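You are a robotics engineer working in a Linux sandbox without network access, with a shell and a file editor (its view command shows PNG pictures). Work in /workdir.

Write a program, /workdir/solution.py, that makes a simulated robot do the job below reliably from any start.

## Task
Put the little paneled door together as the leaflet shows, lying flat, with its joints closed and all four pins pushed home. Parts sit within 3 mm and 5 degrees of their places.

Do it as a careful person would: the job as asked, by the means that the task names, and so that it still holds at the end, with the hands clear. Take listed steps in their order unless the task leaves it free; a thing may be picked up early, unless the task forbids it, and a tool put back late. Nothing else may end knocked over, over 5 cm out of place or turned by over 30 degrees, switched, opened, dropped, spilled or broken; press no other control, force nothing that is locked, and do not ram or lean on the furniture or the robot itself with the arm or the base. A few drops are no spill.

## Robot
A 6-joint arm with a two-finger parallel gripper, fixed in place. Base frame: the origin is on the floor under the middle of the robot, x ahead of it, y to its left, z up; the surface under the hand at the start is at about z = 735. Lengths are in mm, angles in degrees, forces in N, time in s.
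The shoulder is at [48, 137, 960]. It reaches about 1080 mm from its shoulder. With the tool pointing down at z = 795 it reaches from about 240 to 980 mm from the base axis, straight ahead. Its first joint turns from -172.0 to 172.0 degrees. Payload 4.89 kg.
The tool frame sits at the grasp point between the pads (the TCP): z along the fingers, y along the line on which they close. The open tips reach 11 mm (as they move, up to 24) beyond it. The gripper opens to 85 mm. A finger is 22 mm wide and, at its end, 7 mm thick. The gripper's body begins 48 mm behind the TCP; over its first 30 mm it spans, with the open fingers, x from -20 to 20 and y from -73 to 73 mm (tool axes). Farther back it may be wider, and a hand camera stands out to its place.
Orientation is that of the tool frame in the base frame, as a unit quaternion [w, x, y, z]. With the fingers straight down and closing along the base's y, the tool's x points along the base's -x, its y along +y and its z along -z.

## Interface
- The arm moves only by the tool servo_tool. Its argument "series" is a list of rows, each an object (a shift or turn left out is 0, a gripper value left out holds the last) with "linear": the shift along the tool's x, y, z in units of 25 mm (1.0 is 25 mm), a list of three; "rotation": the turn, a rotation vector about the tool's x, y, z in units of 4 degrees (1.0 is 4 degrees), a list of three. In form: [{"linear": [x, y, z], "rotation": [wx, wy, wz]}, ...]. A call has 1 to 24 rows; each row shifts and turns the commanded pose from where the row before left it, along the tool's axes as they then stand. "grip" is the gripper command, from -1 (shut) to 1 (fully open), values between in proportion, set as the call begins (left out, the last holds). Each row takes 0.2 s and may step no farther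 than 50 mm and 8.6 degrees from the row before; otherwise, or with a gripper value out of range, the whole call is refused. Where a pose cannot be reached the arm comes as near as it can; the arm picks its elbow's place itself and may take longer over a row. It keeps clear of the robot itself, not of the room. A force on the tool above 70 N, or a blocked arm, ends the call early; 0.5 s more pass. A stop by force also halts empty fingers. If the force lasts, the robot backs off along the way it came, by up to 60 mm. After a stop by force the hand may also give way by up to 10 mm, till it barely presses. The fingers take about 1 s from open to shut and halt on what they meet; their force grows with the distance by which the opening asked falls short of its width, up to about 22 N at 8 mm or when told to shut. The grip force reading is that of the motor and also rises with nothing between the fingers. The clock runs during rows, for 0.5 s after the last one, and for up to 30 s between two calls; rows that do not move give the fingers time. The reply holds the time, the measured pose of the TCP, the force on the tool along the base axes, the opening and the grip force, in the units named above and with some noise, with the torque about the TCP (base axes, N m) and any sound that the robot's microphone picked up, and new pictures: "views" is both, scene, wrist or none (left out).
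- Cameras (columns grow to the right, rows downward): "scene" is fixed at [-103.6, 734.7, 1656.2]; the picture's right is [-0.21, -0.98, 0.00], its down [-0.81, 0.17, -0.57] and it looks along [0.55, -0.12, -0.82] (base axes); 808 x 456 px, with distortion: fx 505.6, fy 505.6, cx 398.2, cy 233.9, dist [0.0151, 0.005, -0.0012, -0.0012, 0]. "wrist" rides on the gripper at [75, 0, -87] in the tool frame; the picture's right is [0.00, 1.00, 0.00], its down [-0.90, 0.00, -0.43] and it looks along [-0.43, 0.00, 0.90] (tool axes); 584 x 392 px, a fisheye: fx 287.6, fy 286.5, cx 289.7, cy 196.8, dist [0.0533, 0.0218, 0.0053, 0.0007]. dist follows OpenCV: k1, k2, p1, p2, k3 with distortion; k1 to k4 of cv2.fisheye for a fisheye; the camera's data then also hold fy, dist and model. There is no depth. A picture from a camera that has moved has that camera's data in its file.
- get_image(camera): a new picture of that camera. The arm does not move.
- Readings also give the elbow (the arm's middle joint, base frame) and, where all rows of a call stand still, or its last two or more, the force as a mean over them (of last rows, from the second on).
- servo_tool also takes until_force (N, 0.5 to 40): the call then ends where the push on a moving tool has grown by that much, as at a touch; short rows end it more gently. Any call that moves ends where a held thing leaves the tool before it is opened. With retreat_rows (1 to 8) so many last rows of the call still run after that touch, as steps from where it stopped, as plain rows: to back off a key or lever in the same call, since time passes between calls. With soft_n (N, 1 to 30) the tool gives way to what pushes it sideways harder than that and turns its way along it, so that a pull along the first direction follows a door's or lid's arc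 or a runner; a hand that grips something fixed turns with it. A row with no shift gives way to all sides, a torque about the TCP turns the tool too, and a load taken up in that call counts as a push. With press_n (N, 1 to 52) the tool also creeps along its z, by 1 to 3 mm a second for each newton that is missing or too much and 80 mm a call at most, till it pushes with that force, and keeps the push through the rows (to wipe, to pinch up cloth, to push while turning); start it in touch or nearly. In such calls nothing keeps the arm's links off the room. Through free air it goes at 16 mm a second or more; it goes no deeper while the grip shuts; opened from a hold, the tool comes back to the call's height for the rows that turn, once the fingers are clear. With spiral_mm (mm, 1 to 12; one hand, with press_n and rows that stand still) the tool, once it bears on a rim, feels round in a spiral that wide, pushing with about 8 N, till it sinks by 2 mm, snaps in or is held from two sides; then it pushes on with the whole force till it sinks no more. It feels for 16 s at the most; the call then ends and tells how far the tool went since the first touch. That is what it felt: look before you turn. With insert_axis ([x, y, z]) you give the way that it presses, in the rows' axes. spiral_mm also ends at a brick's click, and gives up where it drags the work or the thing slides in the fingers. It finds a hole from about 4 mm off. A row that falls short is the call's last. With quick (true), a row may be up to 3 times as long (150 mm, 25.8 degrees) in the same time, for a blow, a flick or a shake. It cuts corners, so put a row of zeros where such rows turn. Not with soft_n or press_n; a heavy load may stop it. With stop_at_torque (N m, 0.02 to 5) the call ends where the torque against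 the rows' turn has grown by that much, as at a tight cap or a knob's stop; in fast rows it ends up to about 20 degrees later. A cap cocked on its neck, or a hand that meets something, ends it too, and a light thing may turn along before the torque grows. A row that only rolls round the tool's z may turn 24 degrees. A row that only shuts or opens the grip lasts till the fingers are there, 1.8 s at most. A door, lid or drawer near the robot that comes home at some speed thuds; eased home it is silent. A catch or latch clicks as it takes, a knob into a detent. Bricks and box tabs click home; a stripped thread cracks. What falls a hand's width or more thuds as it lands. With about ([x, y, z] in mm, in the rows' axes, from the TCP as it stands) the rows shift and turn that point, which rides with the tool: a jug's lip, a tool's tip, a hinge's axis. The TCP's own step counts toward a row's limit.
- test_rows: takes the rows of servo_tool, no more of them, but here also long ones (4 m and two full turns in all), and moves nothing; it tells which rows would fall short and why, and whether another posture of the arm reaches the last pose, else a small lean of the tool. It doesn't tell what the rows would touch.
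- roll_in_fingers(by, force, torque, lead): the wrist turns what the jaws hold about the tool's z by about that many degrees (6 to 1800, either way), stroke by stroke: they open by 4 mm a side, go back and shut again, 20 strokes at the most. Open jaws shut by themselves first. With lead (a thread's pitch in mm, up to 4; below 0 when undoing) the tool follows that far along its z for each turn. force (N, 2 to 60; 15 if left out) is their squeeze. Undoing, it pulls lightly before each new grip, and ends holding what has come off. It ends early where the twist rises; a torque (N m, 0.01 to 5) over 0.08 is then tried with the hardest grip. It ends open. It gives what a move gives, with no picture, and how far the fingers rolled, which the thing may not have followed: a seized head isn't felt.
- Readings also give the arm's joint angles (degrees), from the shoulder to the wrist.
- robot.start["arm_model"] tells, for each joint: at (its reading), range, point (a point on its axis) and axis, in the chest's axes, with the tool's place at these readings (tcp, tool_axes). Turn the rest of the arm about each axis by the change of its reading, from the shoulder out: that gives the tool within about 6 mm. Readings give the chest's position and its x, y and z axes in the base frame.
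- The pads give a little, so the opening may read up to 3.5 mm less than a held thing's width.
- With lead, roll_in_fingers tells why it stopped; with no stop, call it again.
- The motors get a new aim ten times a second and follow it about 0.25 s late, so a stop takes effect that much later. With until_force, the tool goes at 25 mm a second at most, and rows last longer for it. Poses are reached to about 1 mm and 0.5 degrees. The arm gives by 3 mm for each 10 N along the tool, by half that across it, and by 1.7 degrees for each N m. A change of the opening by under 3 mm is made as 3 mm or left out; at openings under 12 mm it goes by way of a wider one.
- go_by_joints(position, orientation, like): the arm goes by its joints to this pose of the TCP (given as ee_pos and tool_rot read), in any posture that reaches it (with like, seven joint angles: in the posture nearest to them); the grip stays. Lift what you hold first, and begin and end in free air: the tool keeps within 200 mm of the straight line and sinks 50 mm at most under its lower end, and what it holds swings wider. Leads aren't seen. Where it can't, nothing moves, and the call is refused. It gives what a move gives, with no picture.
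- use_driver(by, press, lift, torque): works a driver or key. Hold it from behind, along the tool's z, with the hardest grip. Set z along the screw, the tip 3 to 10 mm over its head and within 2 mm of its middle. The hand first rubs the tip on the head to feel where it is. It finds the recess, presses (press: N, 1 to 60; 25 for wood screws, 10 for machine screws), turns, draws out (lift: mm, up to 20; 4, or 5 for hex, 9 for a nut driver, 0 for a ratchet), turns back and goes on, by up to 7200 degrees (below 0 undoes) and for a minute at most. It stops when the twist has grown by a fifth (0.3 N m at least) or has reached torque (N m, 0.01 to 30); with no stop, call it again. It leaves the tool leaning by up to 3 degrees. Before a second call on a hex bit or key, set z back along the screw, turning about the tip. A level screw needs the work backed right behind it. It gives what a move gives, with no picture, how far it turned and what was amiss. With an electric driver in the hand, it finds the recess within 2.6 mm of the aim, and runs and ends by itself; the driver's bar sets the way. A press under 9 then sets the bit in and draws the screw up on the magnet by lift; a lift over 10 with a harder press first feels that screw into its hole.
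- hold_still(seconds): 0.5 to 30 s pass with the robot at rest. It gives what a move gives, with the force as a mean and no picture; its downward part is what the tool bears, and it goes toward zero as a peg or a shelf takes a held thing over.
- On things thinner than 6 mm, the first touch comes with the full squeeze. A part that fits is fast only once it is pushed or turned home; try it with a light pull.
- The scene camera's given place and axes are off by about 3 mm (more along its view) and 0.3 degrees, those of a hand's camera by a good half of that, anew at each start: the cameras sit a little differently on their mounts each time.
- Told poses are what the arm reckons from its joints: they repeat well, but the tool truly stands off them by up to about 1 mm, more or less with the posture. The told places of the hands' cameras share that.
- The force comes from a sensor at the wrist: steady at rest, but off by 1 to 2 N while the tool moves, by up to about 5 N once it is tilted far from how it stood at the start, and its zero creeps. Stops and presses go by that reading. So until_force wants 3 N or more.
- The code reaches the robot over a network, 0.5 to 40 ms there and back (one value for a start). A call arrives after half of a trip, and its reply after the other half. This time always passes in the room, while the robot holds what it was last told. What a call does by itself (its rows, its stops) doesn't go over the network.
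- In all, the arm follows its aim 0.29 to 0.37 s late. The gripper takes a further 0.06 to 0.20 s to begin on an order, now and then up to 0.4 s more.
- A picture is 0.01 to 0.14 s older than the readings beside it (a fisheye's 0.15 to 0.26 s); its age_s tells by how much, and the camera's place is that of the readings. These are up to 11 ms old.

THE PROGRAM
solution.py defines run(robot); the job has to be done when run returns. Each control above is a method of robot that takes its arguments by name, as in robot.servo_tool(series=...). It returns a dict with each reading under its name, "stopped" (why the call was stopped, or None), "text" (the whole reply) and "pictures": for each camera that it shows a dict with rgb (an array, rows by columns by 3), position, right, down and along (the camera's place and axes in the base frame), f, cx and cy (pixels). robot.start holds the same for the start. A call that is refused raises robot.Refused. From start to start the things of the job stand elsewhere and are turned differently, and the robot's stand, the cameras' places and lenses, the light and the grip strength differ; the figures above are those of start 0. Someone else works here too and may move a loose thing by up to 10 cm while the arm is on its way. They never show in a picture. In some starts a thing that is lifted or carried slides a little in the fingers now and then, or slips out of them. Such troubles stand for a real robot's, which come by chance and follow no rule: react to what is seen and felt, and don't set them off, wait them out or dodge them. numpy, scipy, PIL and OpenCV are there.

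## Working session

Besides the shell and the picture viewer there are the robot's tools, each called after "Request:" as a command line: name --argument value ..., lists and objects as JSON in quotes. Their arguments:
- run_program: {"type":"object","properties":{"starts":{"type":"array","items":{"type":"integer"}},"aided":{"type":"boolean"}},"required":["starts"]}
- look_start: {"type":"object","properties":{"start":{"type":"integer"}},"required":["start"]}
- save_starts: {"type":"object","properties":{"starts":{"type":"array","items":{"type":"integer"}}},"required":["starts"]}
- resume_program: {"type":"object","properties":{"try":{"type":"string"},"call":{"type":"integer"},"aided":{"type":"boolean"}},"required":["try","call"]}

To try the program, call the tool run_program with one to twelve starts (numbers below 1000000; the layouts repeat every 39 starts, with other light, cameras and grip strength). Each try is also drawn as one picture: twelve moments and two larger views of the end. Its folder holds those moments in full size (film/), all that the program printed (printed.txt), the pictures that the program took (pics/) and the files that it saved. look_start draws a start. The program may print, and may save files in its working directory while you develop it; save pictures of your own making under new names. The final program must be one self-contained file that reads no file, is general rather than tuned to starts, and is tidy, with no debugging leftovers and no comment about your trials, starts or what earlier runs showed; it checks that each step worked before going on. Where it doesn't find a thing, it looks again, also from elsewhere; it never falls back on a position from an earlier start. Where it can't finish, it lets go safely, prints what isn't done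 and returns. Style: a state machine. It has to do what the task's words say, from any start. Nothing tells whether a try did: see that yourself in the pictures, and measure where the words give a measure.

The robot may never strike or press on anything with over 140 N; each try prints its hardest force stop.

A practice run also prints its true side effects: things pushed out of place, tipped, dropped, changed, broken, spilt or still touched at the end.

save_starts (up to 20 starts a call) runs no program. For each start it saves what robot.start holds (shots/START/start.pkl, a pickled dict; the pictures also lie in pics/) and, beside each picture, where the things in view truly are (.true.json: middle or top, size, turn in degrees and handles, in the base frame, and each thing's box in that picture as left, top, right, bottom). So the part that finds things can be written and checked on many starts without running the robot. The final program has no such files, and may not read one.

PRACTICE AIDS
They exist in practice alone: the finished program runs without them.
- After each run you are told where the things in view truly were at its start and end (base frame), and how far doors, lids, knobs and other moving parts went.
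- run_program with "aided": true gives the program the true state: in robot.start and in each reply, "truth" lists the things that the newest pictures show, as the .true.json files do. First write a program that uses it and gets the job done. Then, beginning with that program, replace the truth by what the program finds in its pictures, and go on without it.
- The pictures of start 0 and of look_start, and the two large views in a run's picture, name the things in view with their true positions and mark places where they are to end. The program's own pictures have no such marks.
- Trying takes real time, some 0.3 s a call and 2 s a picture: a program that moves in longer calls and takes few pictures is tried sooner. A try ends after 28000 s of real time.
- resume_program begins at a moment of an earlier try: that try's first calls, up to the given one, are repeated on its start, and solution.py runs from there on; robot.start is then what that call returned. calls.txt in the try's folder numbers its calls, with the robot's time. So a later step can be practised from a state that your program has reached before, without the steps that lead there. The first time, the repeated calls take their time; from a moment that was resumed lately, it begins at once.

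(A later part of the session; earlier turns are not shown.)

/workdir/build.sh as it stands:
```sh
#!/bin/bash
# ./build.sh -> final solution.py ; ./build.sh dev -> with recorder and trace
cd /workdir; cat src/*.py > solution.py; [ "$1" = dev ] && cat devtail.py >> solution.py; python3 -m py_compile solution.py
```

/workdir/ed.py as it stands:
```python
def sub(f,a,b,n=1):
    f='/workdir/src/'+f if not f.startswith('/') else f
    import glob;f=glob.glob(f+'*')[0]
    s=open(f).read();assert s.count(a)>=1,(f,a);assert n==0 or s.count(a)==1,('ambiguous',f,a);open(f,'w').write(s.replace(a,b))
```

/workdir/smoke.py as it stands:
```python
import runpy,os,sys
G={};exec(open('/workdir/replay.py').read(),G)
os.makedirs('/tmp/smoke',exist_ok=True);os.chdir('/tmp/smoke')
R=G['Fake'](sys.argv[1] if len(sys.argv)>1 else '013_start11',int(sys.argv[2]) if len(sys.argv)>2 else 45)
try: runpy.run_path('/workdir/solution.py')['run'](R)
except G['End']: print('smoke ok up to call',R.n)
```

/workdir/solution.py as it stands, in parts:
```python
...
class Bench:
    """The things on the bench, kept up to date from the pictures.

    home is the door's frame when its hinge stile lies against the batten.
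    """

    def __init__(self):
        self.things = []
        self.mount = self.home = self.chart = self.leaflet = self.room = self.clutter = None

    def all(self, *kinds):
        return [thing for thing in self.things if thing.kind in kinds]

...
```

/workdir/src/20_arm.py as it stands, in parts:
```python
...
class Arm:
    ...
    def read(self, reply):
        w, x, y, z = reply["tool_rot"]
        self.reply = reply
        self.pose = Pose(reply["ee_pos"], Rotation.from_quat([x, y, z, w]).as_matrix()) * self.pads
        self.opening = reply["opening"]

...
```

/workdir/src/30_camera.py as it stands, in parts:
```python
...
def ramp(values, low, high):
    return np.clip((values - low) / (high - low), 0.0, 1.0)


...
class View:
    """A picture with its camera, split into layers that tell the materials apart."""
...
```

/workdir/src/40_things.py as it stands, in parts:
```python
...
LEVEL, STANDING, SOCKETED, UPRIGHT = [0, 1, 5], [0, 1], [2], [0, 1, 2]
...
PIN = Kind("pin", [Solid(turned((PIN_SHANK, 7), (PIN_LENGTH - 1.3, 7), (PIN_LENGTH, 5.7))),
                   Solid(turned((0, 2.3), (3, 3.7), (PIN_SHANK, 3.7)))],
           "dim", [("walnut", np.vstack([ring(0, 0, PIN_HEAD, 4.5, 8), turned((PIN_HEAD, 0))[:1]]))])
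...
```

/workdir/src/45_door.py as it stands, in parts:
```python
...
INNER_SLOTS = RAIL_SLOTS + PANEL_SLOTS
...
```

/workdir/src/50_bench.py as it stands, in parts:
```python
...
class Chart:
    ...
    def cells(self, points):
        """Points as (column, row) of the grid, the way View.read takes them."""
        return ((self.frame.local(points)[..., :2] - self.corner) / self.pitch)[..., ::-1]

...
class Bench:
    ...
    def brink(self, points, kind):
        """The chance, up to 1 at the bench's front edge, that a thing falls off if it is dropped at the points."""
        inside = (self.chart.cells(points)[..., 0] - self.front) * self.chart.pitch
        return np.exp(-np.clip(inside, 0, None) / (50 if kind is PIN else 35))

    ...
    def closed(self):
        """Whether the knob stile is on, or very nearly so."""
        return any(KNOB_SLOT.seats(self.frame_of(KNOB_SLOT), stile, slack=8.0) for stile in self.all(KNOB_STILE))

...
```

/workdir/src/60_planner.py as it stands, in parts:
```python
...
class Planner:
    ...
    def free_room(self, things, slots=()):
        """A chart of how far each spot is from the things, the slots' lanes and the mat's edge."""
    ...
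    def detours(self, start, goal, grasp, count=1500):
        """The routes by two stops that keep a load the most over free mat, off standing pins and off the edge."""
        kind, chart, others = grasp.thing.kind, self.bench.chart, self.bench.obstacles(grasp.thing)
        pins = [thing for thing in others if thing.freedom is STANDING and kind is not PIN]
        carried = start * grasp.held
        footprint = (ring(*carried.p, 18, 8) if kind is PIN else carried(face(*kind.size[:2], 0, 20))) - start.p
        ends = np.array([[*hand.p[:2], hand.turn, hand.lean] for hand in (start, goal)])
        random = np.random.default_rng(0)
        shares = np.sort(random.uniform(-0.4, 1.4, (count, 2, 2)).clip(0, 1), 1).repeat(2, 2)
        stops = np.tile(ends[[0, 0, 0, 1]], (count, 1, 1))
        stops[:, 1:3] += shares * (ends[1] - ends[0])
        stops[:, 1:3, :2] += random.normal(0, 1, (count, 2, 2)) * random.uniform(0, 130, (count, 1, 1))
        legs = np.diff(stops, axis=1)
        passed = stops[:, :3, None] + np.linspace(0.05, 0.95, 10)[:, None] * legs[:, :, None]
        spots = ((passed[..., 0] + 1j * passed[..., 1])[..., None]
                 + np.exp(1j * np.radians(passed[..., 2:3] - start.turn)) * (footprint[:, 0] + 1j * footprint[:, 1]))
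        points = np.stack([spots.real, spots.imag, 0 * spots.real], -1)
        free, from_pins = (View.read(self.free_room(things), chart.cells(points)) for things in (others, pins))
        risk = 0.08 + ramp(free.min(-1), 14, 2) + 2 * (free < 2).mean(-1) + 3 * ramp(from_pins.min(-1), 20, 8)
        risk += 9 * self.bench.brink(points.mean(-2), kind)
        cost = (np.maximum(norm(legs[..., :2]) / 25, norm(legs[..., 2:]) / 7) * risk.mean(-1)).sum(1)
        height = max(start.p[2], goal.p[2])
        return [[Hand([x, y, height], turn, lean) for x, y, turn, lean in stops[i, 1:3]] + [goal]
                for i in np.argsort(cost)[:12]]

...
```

View /workdir/v/a.png

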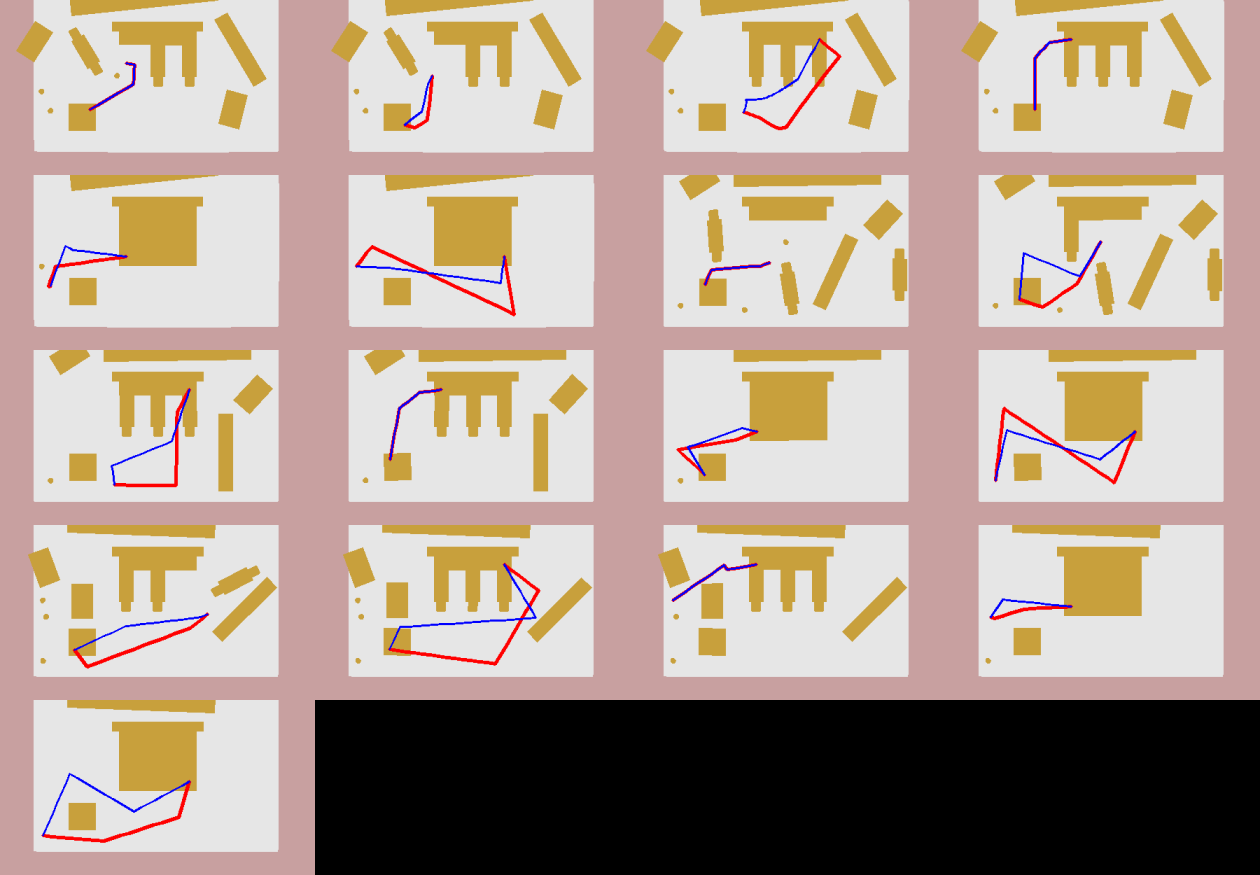

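```bash
cd /workdir && export OMP_NUM_THREADS=1 OPENBLAS_NUM_THREADS=1 && cat > /tmp/e.py <<'E'
exec(open('ed.py').read())
sub('60','''        """The routes by two stops that keep a load the most over free mat, off standing pins and off the edge."""
''','''        """The routes by two stops that keep a load the most over free mat and away from the bench's edge.

        Above all a flat part is kept off standing pins, and a pin off the gaps of the open door.
        """
''')
sub('60','''        pins = [thing for thing in others if thing.freedom is STANDING and kind is not PIN]
''','''        gaping = [thing for thing in others if thing.slot in INNER_SLOTS and not self.bench.closed()]
        shunned = gaping if kind is PIN else [thing for thing in others if thing.freedom is STANDING]
''')
sub('60','''        free, from_pins = (View.read(self.free_room(things), chart.cells(points)) for things in (others, pins))
''','''        free, safe = (View.read(self.free_room(things), chart.cells(points)) for things in (others, shunned))
''')
sub('60','3 * ramp(from_pins.min(-1), 20, 8)','3 * ramp(safe.min(-1), 20, 8)')
E
python3 /tmp/e.py; grep -n "def detours" -A32 src/60_planner.py; awk 'length>120' src/*.py; ./build.sh dev && python3 smoke.py 035_start113 30; df -h /workdir | tail -1; rm -rf runs/052_start*/pics runs/045_start9[35]/pics
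```

```text
340:    def detours(self, start, goal, grasp, count=1500):
341-        """The routes by two stops that keep a load the most over free mat and away from the bench's edge.
342-
343-        Above all a flat part is kept off standing pins, and a pin off the gaps of the open door.
344-        """
345-        kind, chart, others = grasp.thing.kind, self.bench.chart, self.bench.obstacles(grasp.thing)
346-        gaping = [thing for thing in others if thing.slot in INNER_SLOTS and not self.bench.closed()]
347-        shunned = gaping if kind is PIN else [thing for thing in others if thing.freedom is STANDING]
348-        carried = start * grasp.held
349-        footprint = (ring(*carried.p, 18, 8) if kind is PIN else carried(face(*kind.size[:2], 0, 20))) - start.p
350-        ends = np.array([[*hand.p[:2], hand.turn, hand.lean] for hand in (start, goal)])
351-        random = np.random.default_rng(0)
352-        shares = np.sort(random.uniform(-0.4, 1.4, (count, 2, 2)).clip(0, 1), 1).repeat(2, 2)
353-        stops = np.tile(ends[[0, 0, 0, 1]], (count, 1, 1))
354-        stops[:, 1:3] += shares * (ends[1] - ends[0])
355-        stops[:, 1:3, :2] += random.normal(0, 1, (count, 2, 2)) * random.uniform(0, 130, (count, 1, 1))
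356-        legs = np.diff(stops, axis=1)
357-        passed = stops[:, :3, None] + np.linspace(0.05, 0.95, 10)[:, None] * legs[:, :, None]
358-        spots = ((passed[..., 0] + 1j * passed[..., 1])[..., None]
359-                 + np.exp(1j * np.radians(passed[..., 2:3] - start.turn)) * (footprint[:, 0] + 1j * footprint[:, 1]))
360-        points = np.stack([spots.real, spots.imag, 0 * spots.real], -1)
361-        free, safe = (View.read(self.free_room(things), chart.cells(points)) for things in (others, shunned))
362-        risk = 0.08 + ramp(free.min(-1), 14, 2) + 2 * (free < 2).mean(-1) + 3 * ramp(safe.min(-1), 20, 8)
363-        risk += 9 * self.bench.brink(points.mean(-2), kind)
364-        cost = (np.maximum(norm(legs[..., :2]) / 25, norm(legs[..., 2:]) / 7) * risk.mean(-1)).sum(1)
365-        height = max(start.p[2], goal.p[2])
366-        return [[Hand([x, y, height], turn, lean) for x, y, turn, lean in stops[i, 1:3]] + [goal]
367-                for i in np.argsort(cost)[:12]]
368-
369-    def vantage(self, point, merit):
370-        """The hand for a close picture of a point whose camera has the greatest merit(eye)."""
371-        hands = [Hand(point, yaw, lean).backed(distance) for yaw in range(0, 360, 20)
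372-                 for lean in (-20, 0, 20, 35) for distance in (125, 170, 240)]
While fitting the three rails: a move ended early (the arm fell short).
While finding the parts: a move ended early (the arm fell short).
While finding the parts: a move ended early (the arm fell short).
DIVERGED at 30
smoke ok up to call 30
/dev/vda        252G  7.6G   74G  10% /
```

Request:
run_program --starts '[300,301,302,303,304,305,306,307,308,309,327,329]'

```text
start 300: the program ran to its end; ended at 666 s after 327 calls; force stops 0; side effects: none; picture: runs/053_start300/film.png
truly, at the start (base frame, mm): knob stile middle [512.0, 530.0, 756.0], turned 57.0 degrees; drilled end rail middle [438.0, 723.0, 746.0], turned 68.0 degrees; drilled end rail middle [768.0, 460.0, 746.0], turned -50.0 degrees; double-grooved rail middle [686.0, 495.0, 746.0], turned 141.0 degrees; raised panel middle [300.0, 928.0, 746.0], turned 117.0 degrees; raised panel middle [564.0, 390.0, 746.0], turned -160.0 degrees; walnut pin middle [547.0, 661.0, 751.0], turned -91.0 degrees; walnut pin middle [249.0, 865.0, 751.0], turned -75.0 degrees; walnut pin middle [198.0, 815.0, 751.0], turned 2.0 degrees; walnut pin middle [452.0, 581.0, 751.0], turned -131.0 degrees; turned spacer middle [688.0, 258.0, 755.0], turned -51.0 degrees; turned spacer middle [721.0, 192.0, 755.0], turned -51.0 degrees; large drill bushing middle [772.0, 301.0, 757.0], turned -51.0 degrees; small drill bushing middle [799.0, 268.0, 757.0], turned -51.0 degrees; medium drill bushing middle [794.0, 345.0, 757.0], turned -51.0 degrees; bushing holder middle [803.0, 298.0, 748.0], turned -51.0 degrees
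truly, at the end (base frame, mm): knob stile middle [477.0, 635.0, 756.0], turned 128.0 degrees; drilled end rail middle [472.0, 747.0, 746.0], turned -51.0 degrees; drilled end rail middle [584.0, 606.0, 746.0], turned 129.0 degrees; double-grooved rail middle [529.0, 676.0, 746.0], turned 129.0 degrees; raised panel middle [502.0, 711.0, 746.0], turned 129.0 degrees; raised panel middle [558.0, 641.0, 746.0], turned 129.0 degrees; walnut pin middle [631.0, 643.0, 753.0], turned -87.0 degrees; walnut pin middle [519.0, 784.0, 753.0], turned -110.0 degrees; walnut pin middle [537.0, 568.0, 753.0], turned -35.0 degrees; walnut pin middle [425.0, 708.0, 753.0], turned -129.0 degrees; hinge stile middle [579.0, 717.0, 746.0], turned -51.0 degrees; pin holder middle [268.0, 745.0, 750.0], turned -51.0 degrees; leaflet middle [724.0, 863.0, 868.0], turned -51.0 degrees
truly, parts that move: brown mailer right inner wall turns from 90 (shut) to 0 (open) degrees: -0 at the start, -0 to -0 on the way, -0 at the end; brown mailer right wall top turns from 90 (shut) to 0 (open) degrees: -0 at the start, -0 to -0 on the way, -0 at the end; brown mailer right back ear turns from 90 (shut) to 0 (open) degrees: 0 at the start, 0 to 0 on the way, 0 at the end; brown mailer right outer wall turns from 90 (shut) to 0 (open) degrees: -0 at the start, -0 to -0 on the way, -0 at the end; brown mailer right lid wing turns from 90 (shut) to 0 (open) degrees: 0 at the start, 0 to 0 on the way, 0 at the end
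While fitting the three rails: the fingers do not get hold of the knob stile.
The door is put together.

start 301: the program ran to its end; ended at 581 s after 289 calls; force stops 0; side effects: none; picture: runs/053_start301/film.png
truly, at the start (base frame, mm): knob stile middle [333.0, 544.0, 756.0], turned 103.0 degrees; drilled end rail middle [371.0, 763.0, 746.0], turned 136.0 degrees; drilled end rail middle [635.0, 393.0, 746.0], turned 106.0 degrees; double-grooved rail middle [550.0, 452.0, 746.0], turned -42.0 degrees; raised panel middle [330.0, 921.0, 746.0], turned -133.0 degrees; raised panel middle [414.0, 379.0, 746.0], turned -31.0 degrees; walnut pin middle [536.0, 518.0, 751.0], turned 130.0 degrees; walnut pin middle [128.0, 736.0, 751.0], turned 94.0 degrees; walnut pin middle [150.0, 619.0, 751.0], turned -154.0 degrees; walnut pin middle [257.0, 897.0, 751.0], turned 151.0 degrees; pin holder middle [197.0, 675.0, 750.0], turned -51.0 degrees
truly, at the end (base frame, mm): knob stile middle [407.0, 565.0, 756.0], turned 129.0 degrees; drilled end rail middle [401.0, 676.0, 746.0], turned -51.0 degrees; drilled end rail middle [514.0, 535.0, 746.0], turned 129.0 degrees; double-grooved rail middle [457.0, 606.0, 746.0], turned -51.0 degrees; raised panel middle [430.0, 641.0, 746.0], turned 129.0 degrees; raised panel middle [486.0, 570.0, 746.0], turned -51.0 degrees; walnut pin middle [560.0, 573.0, 753.0], turned 132.0 degrees; walnut pin middle [467.0, 498.0, 753.0], turned 57.0 degrees; walnut pin middle [355.0, 639.0, 753.0], turned 169.0 degrees; walnut pin middle [448.0, 714.0, 753.0], turned 115.0 degrees; hinge stile middle [508.0, 646.0, 746.0], turned -51.0 degrees; pin holder middle [197.0, 675.0, 750.0], turned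 -52.0 degrees; leaflet middle [626.0, 809.0, 868.0], turned -51.0 degrees
truly, parts that move: brown mailer right inner wall turns from 90 (shut) to 0 (open) degrees: -0 at the start, -0 to -0 on the way, -0 at the end; brown mailer right wall top turns from 90 (shut) to 0 (open) degrees: -0 at the start, -0 to -0 on the way, -0 at the end; brown mailer right back ear turns from 90 (shut) to 0 (open) degrees: 0 at the start, 0 to 0 on the way, 0 at the end; brown mailer right outer wall turns from 90 (shut) to 0 (open) degrees: -0 at the start, -0 to -0 on the way, -0 at the end
The door is put together.

start 302: the program ran to its end; ended at 639 s after 311 calls; force stops 0; side effects: none; picture: runs/053_start302/film.png
truly, at the start (base frame, mm): knob stile middle [545.0, 232.0, 756.0], turned -43.0 degrees; drilled end rail middle [227.0, 704.0, 746.0], turned 135.0 degrees; drilled end rail middle [430.0, 452.0, 746.0], turned -99.0 degrees; double-grooved rail middle [666.0, 434.0, 746.0], turned -48.0 degrees; raised panel middle [395.0, 826.0, 746.0], turned 115.0 degrees; raised panel middle [699.0, 313.0, 746.0], turned 155.0 degrees; walnut pin middle [256.0, 512.0, 751.0], turned -129.0 degrees; walnut pin middle [344.0, 662.0, 751.0], turned 152.0 degrees; walnut pin middle [441.0, 561.0, 751.0], turned 70.0 degrees; walnut pin middle [463.0, 600.0, 751.0], turned -95.0 degrees; turned spacer middle [688.0, 116.0, 755.0], turned -51.0 degrees; turned spacer middle [721.0, 51.0, 755.0], turned -51.0 degrees; large drill bushing middle [772.0, 159.0, 757.0], turned -51.0 degrees; small drill bushing middle [799.0, 126.0, 757.0], turned -51.0 degrees; medium drill bushing middle [794.0, 203.0, 757.0], turned -51.0 degrees; bushing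 holder middle [803.0, 157.0, 748.0], turned -51.0 degrees
truly, at the end (base frame, mm): knob stile middle [477.0, 494.0, 756.0], turned 128.0 degrees; drilled end rail middle [472.0, 605.0, 746.0], turned -51.0 degrees; drilled end rail middle [584.0, 464.0, 746.0], turned 129.0 degrees; double-grooved rail middle [528.0, 535.0, 746.0], turned -51.0 degrees; raised panel middle [501.0, 570.0, 746.0], turned 129.0 degrees; raised panel middle [557.0, 500.0, 746.0], turned 128.0 degrees; walnut pin middle [426.0, 568.0, 753.0], turned -150.0 degrees; walnut pin middle [631.0, 502.0, 753.0], turned 131.0 degrees; walnut pin middle [537.0, 426.0, 753.0], turned 72.0 degrees; walnut pin middle [519.0, 643.0, 753.0], turned -92.0 degrees; hinge stile middle [579.0, 576.0, 746.0], turned -51.0 degrees; pin holder middle [268.0, 603.0, 750.0], turned -51.0 degrees; leaflet middle [754.0, 677.0, 868.0], turned -49.0 degrees
truly, parts that move: brown mailer right inner wall turns from 90 (shut) to 0 (open) degrees: -0 at the start, -0 to -0 on the way, -0 at the end; brown mailer right wall top turns from 90 (shut) to 0 (open) degrees: -0 at the start, -0 to -0 on the way, -0 at the end; brown mailer right front ear turns from 90 (shut) to 0 (open) degrees: -0 at the start, -0 to -0 on the way, -0 at the end; brown mailer right back ear turns from 90 (shut) to 0 (open) degrees: 0 at the start, 0 to 0 on the way, 0 at the end; brown mailer right outer wall turns from 90 (shut) to 0 (open) degrees: -0 at the start, -0 to -0 on the way, -0 at the end; brown mailer right lid wing turns from 90 (shut) to 0 (open) degrees: 0 at the start, 0 to 0 on the way, 0 at the end
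While fitting the three rails: the fingers meet something on their way down.
The door is put together.

start 303: the program ran to its end; ended at 535 s after 271 calls; force stops 0; side effects: none; picture: runs/053_start303/film.png
truly, at the start (base frame, mm): knob stile middle [723.0, 385.0, 756.0], turned 47.0 degrees; drilled end rail middle [482.0, 664.0, 746.0], turned -55.0 degrees; drilled end rail middle [805.0, 306.0, 746.0], turned -129.0 degrees; double-grooved rail middle [699.0, 232.0, 746.0], turned 122.0 degrees; raised panel middle [500.0, 825.0, 746.0], turned -54.0 degrees; raised panel middle [562.0, 460.0, 746.0], turned 76.0 degrees; walnut pin middle [399.0, 513.0, 751.0], turned -9.0 degrees; walnut pin middle [299.0, 724.0, 751.0], turned 125.0 degrees; walnut pin middle [416.0, 747.0, 751.0], turned 10.0 degrees; walnut pin middle [452.0, 712.0, 751.0], turned 126.0 degrees; pin holder middle [339.0, 604.0, 750.0], turned -51.0 degrees; cherry sample middle [254.0, 855.0, 743.0], turned -55.0 degrees; brown mailer right inner wall middle [160.0, 904.0, 736.0], turned to -0.0 degrees (shut 90.0, open 0.0); brown mailer right wall top middle [142.0, 927.0, 736.0], turned to -0.0 degrees (shut 90.0, open 0.0)
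truly, at the end (base frame, mm): knob stile middle [548.0, 495.0, 756.0], turned 129.0 degrees; drilled end rail middle [543.0, 606.0, 746.0], turned -51.0 degrees; drilled end rail middle [655.0, 465.0, 746.0], turned 129.0 degrees; double-grooved rail middle [599.0, 535.0, 746.0], turned 129.0 degrees; raised panel middle [570.0, 570.0, 746.0], turned -51.0 degrees; raised panel middle [628.0, 500.0, 746.0], turned 128.0 degrees; walnut pin middle [702.0, 503.0, 753.0], turned -16.0 degrees; walnut pin middle [608.0, 428.0, 753.0], turned 104.0 degrees; walnut pin middle [496.0, 569.0, 753.0], turned -12.0 degrees; walnut pin middle [589.0, 643.0, 753.0], turned 119.0 degrees; hinge stile middle [649.0, 576.0, 746.0], turned -51.0 degrees; pin holder middle [339.0, 604.0, 750.0], turned -51.0 degrees; leaflet middle [829.0, 639.0, 868.0], turned -50.0 degrees
truly, parts that move: brown mailer right inner wall turns from 90 (shut) to 0 (open) degrees: -0 at the start, -0 to -0 on the way, -0 at the end; brown mailer right wall top turns from 90 (shut) to 0 (open) degrees: -0 at the start, -0 to -0 on the way, -0 at the end; brown mailer right lid wing turns from 90 (shut) to 0 (open) degrees: 0 at the start, 0 to 0 on the way, 0 at the end; brown mailer right outer wall turns from 90 (shut) to 0 (open) degrees: -0 at the start, -0 to -0 on the way, -0 at the end
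The door is put together.

start 304: the program ran to its end; ended at 594 s after 288 calls; force stops 0; side effects: none; picture: runs/053_start304/film.png
truly, at the start (base frame, mm): knob stile middle [411.0, 613.0, 756.0], turned -49.0 degrees; drilled end rail middle [362.0, 804.0, 746.0], turned 28.0 degrees; drilled end rail middle [709.0, 394.0, 746.0], turned -59.0 degrees; double-grooved rail middle [558.0, 429.0, 746.0], turned -26.0 degrees; raised panel middle [372.0, 957.0, 746.0], turned -48.0 degrees; raised panel middle [404.0, 452.0, 746.0], turned -112.0 degrees; walnut pin middle [255.0, 861.0, 751.0], turned -32.0 degrees; walnut pin middle [207.0, 661.0, 751.0], turned 61.0 degrees; walnut pin middle [294.0, 607.0, 751.0], turned 103.0 degrees; walnut pin middle [155.0, 786.0, 751.0], turned -123.0 degrees; pin holder middle [233.0, 710.0, 750.0], turned -51.0 degrees
truly, at the end (base frame, mm): knob stile middle [442.0, 600.0, 756.0], turned 129.0 degrees; drilled end rail middle [437.0, 711.0, 746.0], turned -51.0 degrees; drilled end rail middle [549.0, 570.0, 746.0], turned 129.0 degrees; double-grooved rail middle [493.0, 641.0, 746.0], turned -51.0 degrees; raised panel middle [465.0, 676.0, 746.0], turned -51.0 degrees; raised panel middle [522.0, 606.0, 746.0], turned -51.0 degrees; walnut pin middle [484.0, 749.0, 753.0], turned -68.0 degrees; walnut pin middle [391.0, 674.0, 753.0], turned 54.0 degrees; walnut pin middle [596.0, 608.0, 753.0], turned 81.0 degrees; walnut pin middle [502.0, 533.0, 753.0], turned -159.0 degrees; hinge stile middle [544.0, 681.0, 746.0], turned -51.0 degrees; pin holder middle [233.0, 710.0, 750.0], turned -51.0 degrees; leaflet middle [714.0, 773.0, 868.0], turned -54.0 degrees
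truly, parts that move: brown mailer right inner wall turns from 90 (shut) to 0 (open) degrees: -0 at the start, -0 to -0 on the way, -0 at the end; brown mailer right wall top turns from 90 (shut) to 0 (open) degrees: -0 at the start, -0 to -0 on the way, -0 at the end; brown mailer right outer wall turns from 90 (shut) to 0 (open) degrees: -0 at the start, -0 to -0 on the way, -0 at the end; brown mailer right lid wing turns from 90 (shut) to 0 (open) degrees: 0 at the start, 0 to 0 on the way, 0 at the end; brown mailer right front ear turns from 90 (shut) to 0 (open) degrees: -0 at the start, -0 to -0 on the way, -0 at the end
The door is put together.

start 305: the program ran to its end; ended at 623 s after 312 calls; force stops 0; side effects: none; picture: runs/053_start305/film.png
truly, at the start (base frame, mm): knob stile middle [557.0, 405.0, 756.0], turned -54.0 degrees; drilled end rail middle [516.0, 703.0, 746.0], turned -51.0 degrees; drilled end rail middle [765.0, 273.0, 746.0], turned -24.0 degrees; double-grooved rail middle [812.0, 467.0, 746.0], turned 154.0 degrees; raised panel middle [437.0, 766.0, 746.0], turned -126.0 degrees; raised panel middle [625.0, 510.0, 746.0], turned -144.0 degrees; walnut pin middle [606.0, 767.0, 751.0], turned -159.0 degrees; walnut pin middle [468.0, 396.0, 751.0], turned -78.0 degrees; walnut pin middle [563.0, 638.0, 751.0], turned 74.0 degrees; walnut pin middle [530.0, 589.0, 751.0], turned 59.0 degrees; pin holder middle [374.0, 639.0, 750.0], turned -51.0 degrees
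truly, at the end (base frame, mm): knob stile middle [583.0, 530.0, 756.0], turned 129.0 degrees; drilled end rail middle [578.0, 641.0, 746.0], turned -51.0 degrees; drilled end rail middle [690.0, 500.0, 746.0], turned 129.0 degrees; double-grooved rail middle [634.0, 571.0, 746.0], turned 129.0 degrees; raised panel middle [607.0, 606.0, 746.0], turned 128.0 degrees; raised panel middle [663.0, 536.0, 746.0], turned -52.0 degrees; walnut pin middle [737.0, 538.0, 753.0], turned -164.0 degrees; walnut pin middle [643.0, 463.0, 753.0], turned -69.0 degrees; walnut pin middle [624.0, 679.0, 753.0], turned 60.0 degrees; walnut pin middle [530.0, 603.0, 753.0], turned 45.0 degrees; hinge stile middle [685.0, 611.0, 746.0], turned -51.0 degrees; pin holder middle [374.0, 639.0, 750.0], turned -52.0 degrees; leaflet middle [761.0, 825.0, 868.0], turned -52.0 degrees
truly, parts that move: brown mailer right inner wall turns from 90 (shut) to 0 (open) degrees: -0 at the start, -0 to -0 on the way, -0 at the end; brown mailer right wall top turns from 90 (shut) to 0 (open) degrees: -0 at the start, -0 to -0 on the way, -0 at the end
The door is put together.

start 306: the program ran to its end; ended at 754 s after 359 calls; force stops 0; side effects: none; picture: runs/053_start306/film.png
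truly, at the start (base frame, mm): knob stile middle [374.0, 449.0, 756.0], turned 7.0 degrees; drilled end rail middle [344.0, 687.0, 746.0], turned -53.0 degrees; drilled end rail middle [475.0, 273.0, 746.0], turned 162.0 degrees; double-grooved rail middle [666.0, 369.0, 746.0], turned -155.0 degrees; raised panel middle [332.0, 864.0, 746.0], turned -109.0 degrees; raised panel middle [609.0, 231.0, 746.0], turned -7.0 degrees; walnut pin middle [184.0, 711.0, 751.0], turned 174.0 degrees; walnut pin middle [142.0, 655.0, 751.0], turned -164.0 degrees; walnut pin middle [237.0, 710.0, 751.0], turned 51.0 degrees; walnut pin middle [285.0, 585.0, 751.0], turned 149.0 degrees; pin holder middle [197.0, 604.0, 750.0], turned -51.0 degrees; cherry sample middle [112.0, 856.0, 743.0], turned -54.0 degrees; brown mailer right front ear middle [-83.0, 908.0, 736.0], turned to -0.0 degrees (shut 90.0, open 0.0); brown mailer right inner wall middle [18.0, 904.0, 736.0], turned to -0.0 degrees (shut 90.0, open 0.0); brown mailer right wall top middle [0.0, 927.0, 736.0], turned to -0.0 degrees (shut 90.0, open 0.0)
truly, at the end (base frame, mm): knob stile middle [407.0, 493.0, 756.0], turned 128.0 degrees; drilled end rail middle [401.0, 605.0, 746.0], turned -51.0 degrees; drilled end rail middle [513.0, 464.0, 746.0], turned 129.0 degrees; double-grooved rail middle [458.0, 535.0, 746.0], turned -51.0 degrees; raised panel middle [430.0, 571.0, 746.0], turned -51.0 degrees; raised panel middle [486.0, 501.0, 746.0], turned -51.0 degrees; walnut pin middle [448.0, 643.0, 753.0], turned 137.0 degrees; walnut pin middle [466.0, 426.0, 753.0], turned -176.0 degrees; walnut pin middle [561.0, 502.0, 753.0], turned 29.0 degrees; walnut pin middle [355.0, 567.0, 753.0],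 turned 136.0 degrees; hinge stile middle [508.0, 575.0, 746.0], turned -51.0 degrees; pin holder middle [197.0, 604.0, 750.0], turned -51.0 degrees; leaflet middle [648.0, 707.0, 868.0], turned -47.0 degrees
truly, parts that move: brown mailer right front ear turns from 90 (shut) to 0 (open) degrees: -0 at the start, -0 to -0 on the way, -0 at the end; brown mailer right inner wall turns from 90 (shut) to 0 (open) degrees: -0 at the start, -0 to -0 on the way, -0 at the end; brown mailer right wall top turns from 90 (shut) to 0 (open) degrees: -0 at the start, -0 to -0 on the way, -0 at the end; brown mailer right outer wall turns from 90 (shut) to 0 (open) degrees: -0 at the start, -0 to -0 on the way, -0 at the end; brown mailer right lid wing turns from 90 (shut) to 0 (open) degrees: 0 at the start, 0 to 0 on the way, 0 at the end; brown mailer right back ear turns from 90 (shut) to 0 (open) degrees: 0 at the start, 0 to 0 on the way, 0 at the end
While fitting the three rails: the fingers do not get hold of the middle rail.
While pinning the knob side: a move ended early (stopped in row 7: the held thing left the tool; the commanded pose is now the measured one).
The door is put together.

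start 307: the program ran to its end; ended at 644 s after 319 calls; force stops 0; side effects: none; picture: runs/053_start307/film.png
truly, at the start (base frame, mm): knob stile middle [461.0, 333.0, 756.0], turned -141.0 degrees; drilled end rail middle [345.0, 653.0, 746.0], turned -30.0 degrees; drilled end rail middle [605.0, 164.0, 746.0], turned -40.0 degrees; double-grooved rail middle [663.0, 353.0, 746.0], turned -66.0 degrees; raised panel middle [404.0, 541.0, 746.0], turned 68.0 degrees; raised panel middle [501.0, 253.0, 746.0], turned -49.0 degrees; walnut pin middle [519.0, 814.0, 751.0], turned -128.0 degrees; walnut pin middle [225.0, 685.0, 751.0], turned -117.0 degrees; walnut pin middle [425.0, 434.0, 751.0], turned -60.0 degrees; walnut pin middle [171.0, 682.0, 751.0], turned 61.0 degrees; pin holder middle [233.0, 568.0, 750.0], turned -51.0 degrees; cherry sample middle [147.0, 820.0, 743.0], turned -55.0 degrees; brown mailer right inner wall middle [54.0, 869.0, 736.0], turned to -0.0 degrees (shut 90.0, open 0.0); brown mailer right wall top middle [36.0, 891.0, 736.0], turned to -0.0 degrees (shut 90.0, open 0.0); brown mailer right front ear middle [-47.0, 873.0, 736.0], turned to -0.0 degrees (shut 90.0, open 0.0); brown mailer right outer wall middle [17.0, 915.0, 736.0], turned to -0.0 degrees (shut 90.0, open 0.0)
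truly, at the end (base frame, mm): knob stile middle [441.0, 459.0, 756.0], turned 129.0 degrees; drilled end rail middle [436.0, 570.0, 746.0], turned -52.0 degrees; drilled end rail middle [549.0, 429.0, 746.0], turned 129.0 degrees; double-grooved rail middle [493.0, 500.0, 746.0], turned -52.0 degrees; raised panel middle [466.0, 535.0, 746.0], turned 129.0 degrees; raised panel middle [521.0, 465.0, 746.0], turned -51.0 degrees; walnut pin middle [596.0, 467.0, 753.0], turned -85.0 degrees; walnut pin middle [484.0, 607.0, 753.0], turned -138.0 degrees; walnut pin middle [389.0, 533.0, 753.0], turned -42.0 degrees; walnut pin middle [502.0, 392.0, 753.0], turned 25.0 degrees; hinge stile middle [544.0, 540.0, 746.0], turned -51.0 degrees; pin holder middle [233.0, 568.0, 750.0], turned -51.0 degrees; leaflet middle [703.0, 640.0, 868.0], turned -53.0 degrees
truly, parts that move: brown mailer right inner wall turns from 90 (shut) to 0 (open) degrees: -0 at the start, -0 to -0 on the way, -0 at the end; brown mailer right wall top turns from 90 (shut) to 0 (open) degrees: -0 at the start, -0 to -0 on the way, -0 at the end; brown mailer right front ear turns from 90 (shut) to 0 (open) degrees: -0 at the start, -0 to -0 on the way, -0 at the end; brown mailer right outer wall turns from 90 (shut) to 0 (open) degrees: -0 at the start, -0 to -0 on the way, -0 at the end; brown mailer right lid wing turns from 90 (shut) to 0 (open) degrees: 0 at the start, 0 to 0 on the way, 0 at the end
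While fitting the three rails: the fingers meet something on their way down.
The door is put together.

start 308: the program ran to its end; ended at 688 s after 353 calls; force stops 0; side effects: none; picture: runs/053_start308/film.png
truly, at the start (base frame, mm): knob stile middle [271.0, 459.0, 756.0], turned 132.0 degrees; drilled end rail middle [299.0, 609.0, 746.0], turned 155.0 degrees; drilled end rail middle [498.0, 251.0, 746.0], turned -82.0 degrees; double-grooved rail middle [607.0, 395.0, 746.0], turned -136.0 degrees; raised panel middle [326.0, 847.0, 746.0], turned 169.0 degrees; raised panel middle [401.0, 515.0, 746.0], turned -132.0 degrees; walnut pin middle [384.0, 439.0, 751.0], turned 108.0 degrees; walnut pin middle [233.0, 779.0, 751.0], turned 16.0 degrees; walnut pin middle [84.0, 659.0, 751.0], turned -134.0 degrees; walnut pin middle [222.0, 688.0, 751.0], turned 12.0 degrees; pin holder middle [162.0, 639.0, 750.0], turned -51.0 degrees
truly, at the end (base frame, mm): knob stile middle [371.0, 530.0, 756.0], turned 129.0 degrees; drilled end rail middle [366.0, 641.0, 746.0], turned -51.0 degrees; drilled end rail middle [478.0, 500.0, 746.0], turned 129.0 degrees; double-grooved rail middle [422.0, 571.0, 746.0], turned -51.0 degrees; raised panel middle [395.0, 606.0, 746.0], turned 129.0 degrees; raised panel middle [451.0, 536.0, 746.0], turned -51.0 degrees; walnut pin middle [319.0, 603.0, 753.0], turned 96.0 degrees; walnut pin middle [413.0, 678.0, 753.0], turned -20.0 degrees; walnut pin middle [431.0, 463.0, 753.0], turned -65.0 degrees; walnut pin middle [524.0, 538.0, 753.0], turned -9.0 degrees; hinge stile middle [473.0, 611.0, 746.0], turned -51.0 degrees; pin holder middle [162.0, 639.0, 750.0], turned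 -52.0 degrees; leaflet middle [632.0, 715.0, 868.0], turned -46.0 degrees
truly, parts that move: brown mailer right inner wall turns from 90 (shut) to 0 (open) degrees: -0 at the start, -0 to -0 on the way, -0 at the end; brown mailer right wall top turns from 90 (shut) to 0 (open) degrees: -0 at the start, -0 to -0 on the way, -0 at the end; brown mailer right front ear turns from 90 (shut) to 0 (open) degrees: -0 at the start, -0 to -0 on the way, -0 at the end; brown mailer right outer wall turns from 90 (shut) to 0 (open) degrees: -0 at the start, -0 to -0 on the way, -0 at the end
While pinning the knob side: a move ended early (stopped in row 13: the held thing left the tool; the commanded pose is now the measured one).
The door is put together.

start 309: the program ran to its end; ended at 602 s after 304 calls; force stops 0; side effects: none; picture: runs/053_start309/film.png
truly, at the start (base frame, mm): knob stile middle [380.0, 413.0, 756.0], turned 116.0 degrees; drilled end rail middle [431.0, 697.0, 746.0], turned -67.0 degrees; drilled end rail middle [728.0, 313.0, 746.0], turned 33.0 degrees; double-grooved rail middle [589.0, 364.0, 746.0], turned -39.0 degrees; raised panel middle [281.0, 750.0, 746.0], turned 139.0 degrees; raised panel middle [528.0, 455.0, 746.0], turned 72.0 degrees; walnut pin middle [176.0, 653.0, 751.0], turned 20.0 degrees; walnut pin middle [485.0, 872.0, 751.0], turned -2.0 degrees; walnut pin middle [450.0, 573.0, 751.0], turned -159.0 degrees; walnut pin middle [223.0, 661.0, 751.0], turned -96.0 degrees; turned spacer middle [688.0, 116.0, 755.0], turned -51.0 degrees; large drill bushing middle [772.0, 159.0, 757.0], turned -51.0 degrees; hinge stile middle [578.0, 576.0, 746.0], turned -51.0 degrees; medium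 drill bushing middle [794.0, 203.0, 757.0], turned -51.0 degrees; turned spacer middle [721.0, 50.0, 755.0], turned -51.0 degrees; small drill bushing middle [799.0, 126.0, 757.0], turned -51.0 degrees
truly, at the end (base frame, mm): knob stile middle [478.0, 494.0, 756.0], turned 129.0 degrees; drilled end rail middle [472.0, 605.0, 746.0], turned -51.0 degrees; drilled end rail middle [584.0, 465.0, 746.0], turned 129.0 degrees; double-grooved rail middle [528.0, 535.0, 746.0], turned -51.0 degrees; raised panel middle [557.0, 500.0, 746.0], turned 128.0 degrees; raised panel middle [501.0, 570.0, 746.0], turned 128.0 degrees; walnut pin middle [537.0, 427.0, 753.0], turned -16.0 degrees; walnut pin middle [631.0, 502.0, 753.0], turned -9.0 degrees; walnut pin middle [519.0, 643.0, 753.0], turned -154.0 degrees; walnut pin middle [425.0, 568.0, 753.0], turned -148.0 degrees; hinge stile middle [579.0, 576.0, 746.0], turned -51.0 degrees; pin holder middle [268.0, 604.0, 750.0], turned -51.0 degrees; leaflet middle [715.0, 722.0, 868.0], turned -53.0 degrees
truly, parts that move: brown mailer right inner wall turns from 90 (shut) to 0 (open) degrees: -0 at the start, -0 to -0 on the way, -0 at the end; brown mailer right back ear turns from 90 (shut) to 0 (open) degrees: 0 at the start, 0 to 0 on the way, 0 at the end; brown mailer right wall top turns from 90 (shut) to 0 (open) degrees: -0 at the start, -0 to -0 on the way, -0 at the end; brown mailer right lid wing turns from 90 (shut) to 0 (open) degrees: 0 at the start, 0 to 0 on the way, 0 at the end; brown mailer right outer wall turns from 90 (shut) to 0 (open) degrees: -0 at the start, -0 to -0 on the way, -0 at the end; brown mailer right front ear turns from 90 (shut) to 0 (open) degrees: -0 at the start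, -0 to -0 on the way, -0 at the end
The door is put together.

start 327: the program ran to its end; ended at 514 s after 272 calls; force stops 0; side effects: none; picture: runs/053_start327/film.png
truly, at the start (base frame, mm): knob stile middle [359.0, 575.0, 756.0], turned -60.0 degrees; drilled end rail middle [359.0, 822.0, 746.0], turned -45.0 degrees; drilled end rail middle [602.0, 384.0, 746.0], turned 114.0 degrees; double-grooved rail middle [506.0, 586.0, 746.0], turned 26.0 degrees; raised panel middle [229.0, 878.0, 746.0], turned 13.0 degrees; raised panel middle [700.0, 523.0, 746.0], turned -125.0 degrees; walnut pin middle [143.0, 809.0, 751.0], turned -1.0 degrees; walnut pin middle [193.0, 787.0, 751.0], turned 144.0 degrees; walnut pin middle [210.0, 638.0, 751.0], turned -121.0 degrees; walnut pin middle [423.0, 950.0, 751.0], turned 71.0 degrees; pin holder middle [233.0, 710.0, 750.0], turned -51.0 degrees; hinge stile middle [543.0, 682.0, 746.0], turned -51.0 degrees
truly, at the end (base frame, mm): knob stile middle [442.0, 600.0, 756.0], turned 128.0 degrees; drilled end rail middle [437.0, 712.0, 746.0], turned -52.0 degrees; drilled end rail middle [549.0, 571.0, 746.0], turned 129.0 degrees; double-grooved rail middle [493.0, 641.0, 746.0], turned -51.0 degrees; raised panel middle [465.0, 677.0, 746.0], turned -51.0 degrees; raised panel middle [521.0, 607.0, 746.0], turned -51.0 degrees; walnut pin middle [502.0, 533.0, 753.0], turned -38.0 degrees; walnut pin middle [484.0, 749.0, 753.0], turned 108.0 degrees; walnut pin middle [390.0, 674.0, 753.0], turned -143.0 degrees; walnut pin middle [596.0, 608.0, 753.0], turned 65.0 degrees; hinge stile middle [543.0, 682.0, 746.0], turned -52.0 degrees; pin holder middle [233.0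, 710.0, 750.0], turned -51.0 degrees; leaflet middle [667.0, 837.0, 868.0], turned -50.0 degrees
truly, parts that move: brown mailer right inner wall turns from 90 (shut) to 0 (open) degrees: -0 at the start, -0 to -0 on the way, -0 at the end; brown mailer right lid wing turns from 90 (shut) to 0 (open) degrees: 0 at the start, 0 to 0 on the way, 0 at the end; brown mailer right outer wall turns from 90 (shut) to 0 (open) degrees: -0 at the start, -0 to -0 on the way, -0 at the end; brown mailer right front ear turns from 90 (shut) to 0 (open) degrees: -0 at the start, -0 to -0 on the way, -0 at the end; brown mailer right wall top turns from 90 (shut) to 0 (open) degrees: -0 at the start, -0 to -0 on the way, -0 at the end
The door is put together.

start 329: the program ran to its end; ended at 615 s after 316 calls; force stops 0; side effects: none; picture: runs/053_start329/film.png
truly, at the start (base frame, mm): knob stile middle [444.0, 609.0, 756.0], turned 135.0 degrees; drilled end rail middle [353.0, 779.0, 746.0], turned -59.0 degrees; drilled end rail middle [641.0, 476.0, 746.0], turned 66.0 degrees; double-grooved rail middle [296.0, 593.0, 746.0], turned -21.0 degrees; raised panel middle [330.0, 928.0, 746.0], turned -31.0 degrees; raised panel middle [397.0, 516.0, 746.0], turned 137.0 degrees; walnut pin middle [255.0, 873.0, 751.0], turned 26.0 degrees; walnut pin middle [120.0, 764.0, 751.0], turned 9.0 degrees; walnut pin middle [516.0, 479.0, 751.0], turned -99.0 degrees; walnut pin middle [224.0, 836.0, 751.0], turned 113.0 degrees; turned spacer middle [652.0, 222.0, 755.0], turned -51.0 degrees; turned spacer middle [686.0, 157.0, 755.0], turned -51.0 degrees; large drill bushing middle [737.0, 265.0, 757.0], turned -51.0 degrees; small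 drill bushing middle [763.0, 233.0, 757.0], turned -51.0 degrees; bushing holder middle [767.0, 263.0, 748.0], turned -51.0 degrees; medium drill bushing middle [758.0, 309.0, 757.0], turned -51.0 degrees
truly, at the end (base frame, mm): knob stile middle [442.0, 601.0, 756.0], turned 129.0 degrees; drilled end rail middle [437.0, 712.0, 746.0], turned -51.0 degrees; drilled end rail middle [549.0, 571.0, 746.0], turned 129.0 degrees; double-grooved rail middle [493.0, 641.0, 746.0], turned -51.0 degrees; raised panel middle [465.0, 677.0, 746.0], turned -52.0 degrees; raised panel middle [521.0, 606.0, 746.0], turned 129.0 degrees; walnut pin middle [483.0, 749.0, 753.0], turned -11.0 degrees; walnut pin middle [502.0, 533.0, 753.0], turned -26.0 degrees; walnut pin middle [596.0, 608.0, 753.0], turned -96.0 degrees; walnut pin middle [389.0, 674.0, 753.0], turned 76.0 degrees; hinge stile middle [544.0, 682.0, 746.0], turned -51.0 degrees; pin holder middle [233.0, 710.0, 750.0], turned -52.0 degrees; leaflet middle [651.0, 824.0, 868.0], turned -54.0 degrees
truly, parts that move: brown mailer right inner wall turns from 90 (shut) to 0 (open) degrees: -0 at the start, -0 to -0 on the way, -0 at the end; brown mailer right outer wall turns from 90 (shut) to 0 (open) degrees: -0 at the start, -0 to -0 on the way, -0 at the end; brown mailer right wall top turns from 90 (shut) to 0 (open) degrees: -0 at the start, -0 to -0 on the way, -0 at the end; brown mailer right front ear turns from 90 (shut) to 0 (open) degrees: -0 at the start, -0 to -0 on the way, -0 at the end; brown mailer right lid wing turns from 90 (shut) to 0 (open) degrees: 0 at the start, 0 to 0 on the way, 0 at the end; brown mailer right back ear turns from 90 (shut) to 0 (open) degrees: 0 at the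 start, 0 to 0 on the way, 0 at the end
The door is put together.
```

```bash
cd /workdir; cp -r src src_bak_053; for r in 300 302 306 307; do echo == $r; f=runs/053_start$r/trace.txt; n=$(grep -n -m1 SETBACK $f | cut -d: -f1); sed -n "$((n-4)),$((n))p" $f | cut -c1-150; k=$(sed -n "1,$((n))p" $f | grep -E "CARRY|SLIDE|PLUG" | tail -1 | sed -E 's/.*(CARRY|SLIDE|PLUG) ([a-z ]+)\(.*/\2/'); sed -n "$((n+1)),$((n+22))p" $f | grep "$k" | cut -c1-120; done
```

```text
== 300
 42  109s CARRY knob stile(104.4,-167.6,108.2d) L1.00 turn108 lean0 op42 cost0 -> (174,-16)
 44  114s   look knob stile(104.5,-167.7,108.1d) L1.00
 46  118s     move ok miss [-0.3  0.6  0. ] F [-0. -0.  1.] op41.6
 47  120s     grip 0.0 25N
 47  120s SETBACK the fingers do not get hold of the knob stile @ ['park', 'bring', 'carry', 'take']
 63  149s       knob stile(112.0,-223.9,108.3d) L1.00 
 63  149s CARRY knob stile(112.0,-223.9,108.3d) L1.00 turn93 lean0 op42 cost0 -> (174,-20)
 65  158s   look knob stile(111.6,-223.7,108.3d) L1.00
 75  178s   look knob stile(176.3,-21.0,89.8d) L1.00
== 302
 93  213s   look pin(-236.3,-203.6,z9.1,t0) L1.00
 93  213s CARRY end rail(-318.4,-195.9,96.8d) L1.00 turn-83 lean0 op60 cost3 -> (-90,-104)
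 95  220s   look end rail(-318.1,-195.7,96.9d) L1.00
 97  223s     move STOP stopped in row 4: the force on the tool  miss [-0.2  0.3  9.6] F [ 0. -1.  1.] op60.4
 97  223s SETBACK the fingers meet something on their way down @ ['bring', 'carry', 'take', 'approach']
113  256s   GONE end rail(-318.1,-195.7,96.9d) L0.00
113  256s       end rail(90.0,-64.1,90.0d) L1.00 SET g1.2
113  256s       end rail(-375.6,-204.6,99.6d) L1.00 g1.5
113  256s CARRY end rail(-375.6,-204.6,99.6d) L1.00 turn-80 lean0 op60 cost11 -> (-90,-104)
116  270s   look end rail(-375.6,-204.1,99.5d) L1.00
127  294s   look end rail(-89.0,-104.9,-89.4d) L1.00
127  294s SLIDE end rail(-89.0,-104.9,-89.4d) L1.00 turn91 lean0 op60 cost0 -> (-90,-64)
== 306
 89  190s CARRY middle rail(260.9,-4.7,166.9d) L0.99 turn-13 lean0 op60 cost2 -> (-0,-105)
 91  195s   look middle rail(261.3,-4.6,166.8d) L1.00
 93  199s     move ok miss [-0.3 -0.  -0.1] F [0. 0. 0.] op60.5
 94  201s     grip 0.0 24N
 94  201s SETBACK the fingers do not get hold of the middle rail @ ['fit_parts', 'bring', 'carry', 'take']
110  232s       middle rail(345.2,32.2,165.7d) L0.99 
110  232s CARRY middle rail(345.2,32.2,165.7d) L0.99 turn-14 lean0 op60 cost2 -> (-0,-104)
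112  241s   look middle rail(345.5,32.3,165.7d) L1.00
123  264s   look middle rail(0.0,-106.4,-89.9d) L1.00
123  264s SLIDE middle rail(0.0,-106.4,-89.9d) L1.00 turn90 lean0 op60 cost0 -> (-0,-64)
125  266s   look middle rail(-0.1,-106.5,-89.9d) L1.00
== 307
 29   87s   look panel(-295.7,-83.0,89.8d) L1.00
 29   87s CARRY end rail(-211.0,-85.0,-68.2d) L1.00 turn112 lean0 op60 cost0 -> (-90,-105)
 31   89s   look end rail(-211.3,-84.8,-68.2d) L1.00
 33   94s     move STOP stopped in row 4: the force on the tool  miss [-0.2 -0.  15.3] F [-1. -1.  2.] op60.5
 33   94s SETBACK the fingers meet something on their way down @ ['bring', 'carry', 'take', 'approach']
 48  122s   GONE end rail(-211.3,-84.8,-68.2d) L0.00
 48  122s       end rail(333.5,-185.0,-77.9d) L1.00 g1.9
 48  122s       end rail(-154.9,-109.1,-68.1d) L1.00 g1.9
 48  122s CARRY end rail(-154.9,-109.1,-68.1d) L1.00 turn112 lean0 op60 cost0 -> (-90,-105)
 50  132s   look end rail(-155.2,-109.0,-68.1d) L1.00
 60  150s   look end rail(-90.5,-105.0,-89.8d) L0.99
 60  150s SLIDE end rail(-90.5,-105.0,-89.8d) L0.99 turn90 lean0 op60 cost0 -> (-90,-65)
```

```bash
cd /workdir && export OMP_NUM_THREADS=1 OPENBLAS_NUM_THREADS=1 && cat > /tmp/e.py <<'E'
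exec(open('ed.py').read())
sub('50','''        """The chance, up to 1 at the bench's front edge, that a thing falls off if it is dropped at the points."""
''','''        """The risk that a thing dropped at the points falls off the bench; it is 1 at the front edge."""
''')
sub('50','''    home is the door's frame when its hinge stile lies against the batten.
''','''    home is the door's frame when its hinge stile lies against the batten, and front is the column
    of the chart in which the bench ends.
''')
E
python3 /tmp/e.py; rm -rf src_bak_054; cp -r src src_bak_054; ./build.sh && python3 smoke.py 053_start301 40; md5sum solution.py; wc -l solution.py; awk 'length>120' solution.py; grep -n -i -E "open\(|pickle|truth|debug|trial|start [0-9]|TODO" solution.py; grep -n "print(" solution.py; sed -n 1,40p solution.py
```

```text
smoke ok up to call 40
a430de53a9ae2ff154120ec9f081223c  solution.py
2312 solution.py
2086:                print(f"While {state.value}: {trouble}.")
2096:                print("The door is put together.")
2098:        print("Not done:", ", ".join(self.undone()))
"""Puts the paneled door together in the order of its leaflet.

Lengths are in mm, angles in degrees, forces in N.  The door's frame sits under the middle of
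the hinge stile: x along the stile, y towards the batten behind it, z up from the bench.
"""
import collections
import contextlib
import enum
import functools
import itertools

import cv2
import numpy as np
from scipy.spatial import ConvexHull
from scipy.spatial.transform import Rotation


class Setback(Exception):
    """A step did not go as meant; the state machine looks again and tries anew."""


class NoVantage(Setback):
    """The hand's camera cannot get a view of a spot."""


# ----------------------------------------------------------------------------------------------
# Geometry
# ----------------------------------------------------------------------------------------------

UP = np.array([0.0, 0.0, 1.0])


def rotation(vector):
    return Rotation.from_rotvec(vector, degrees=True).as_matrix()


def rotation_vector(matrix):
    return Rotation.from_matrix(matrix).as_rotvec(degrees=True)
```

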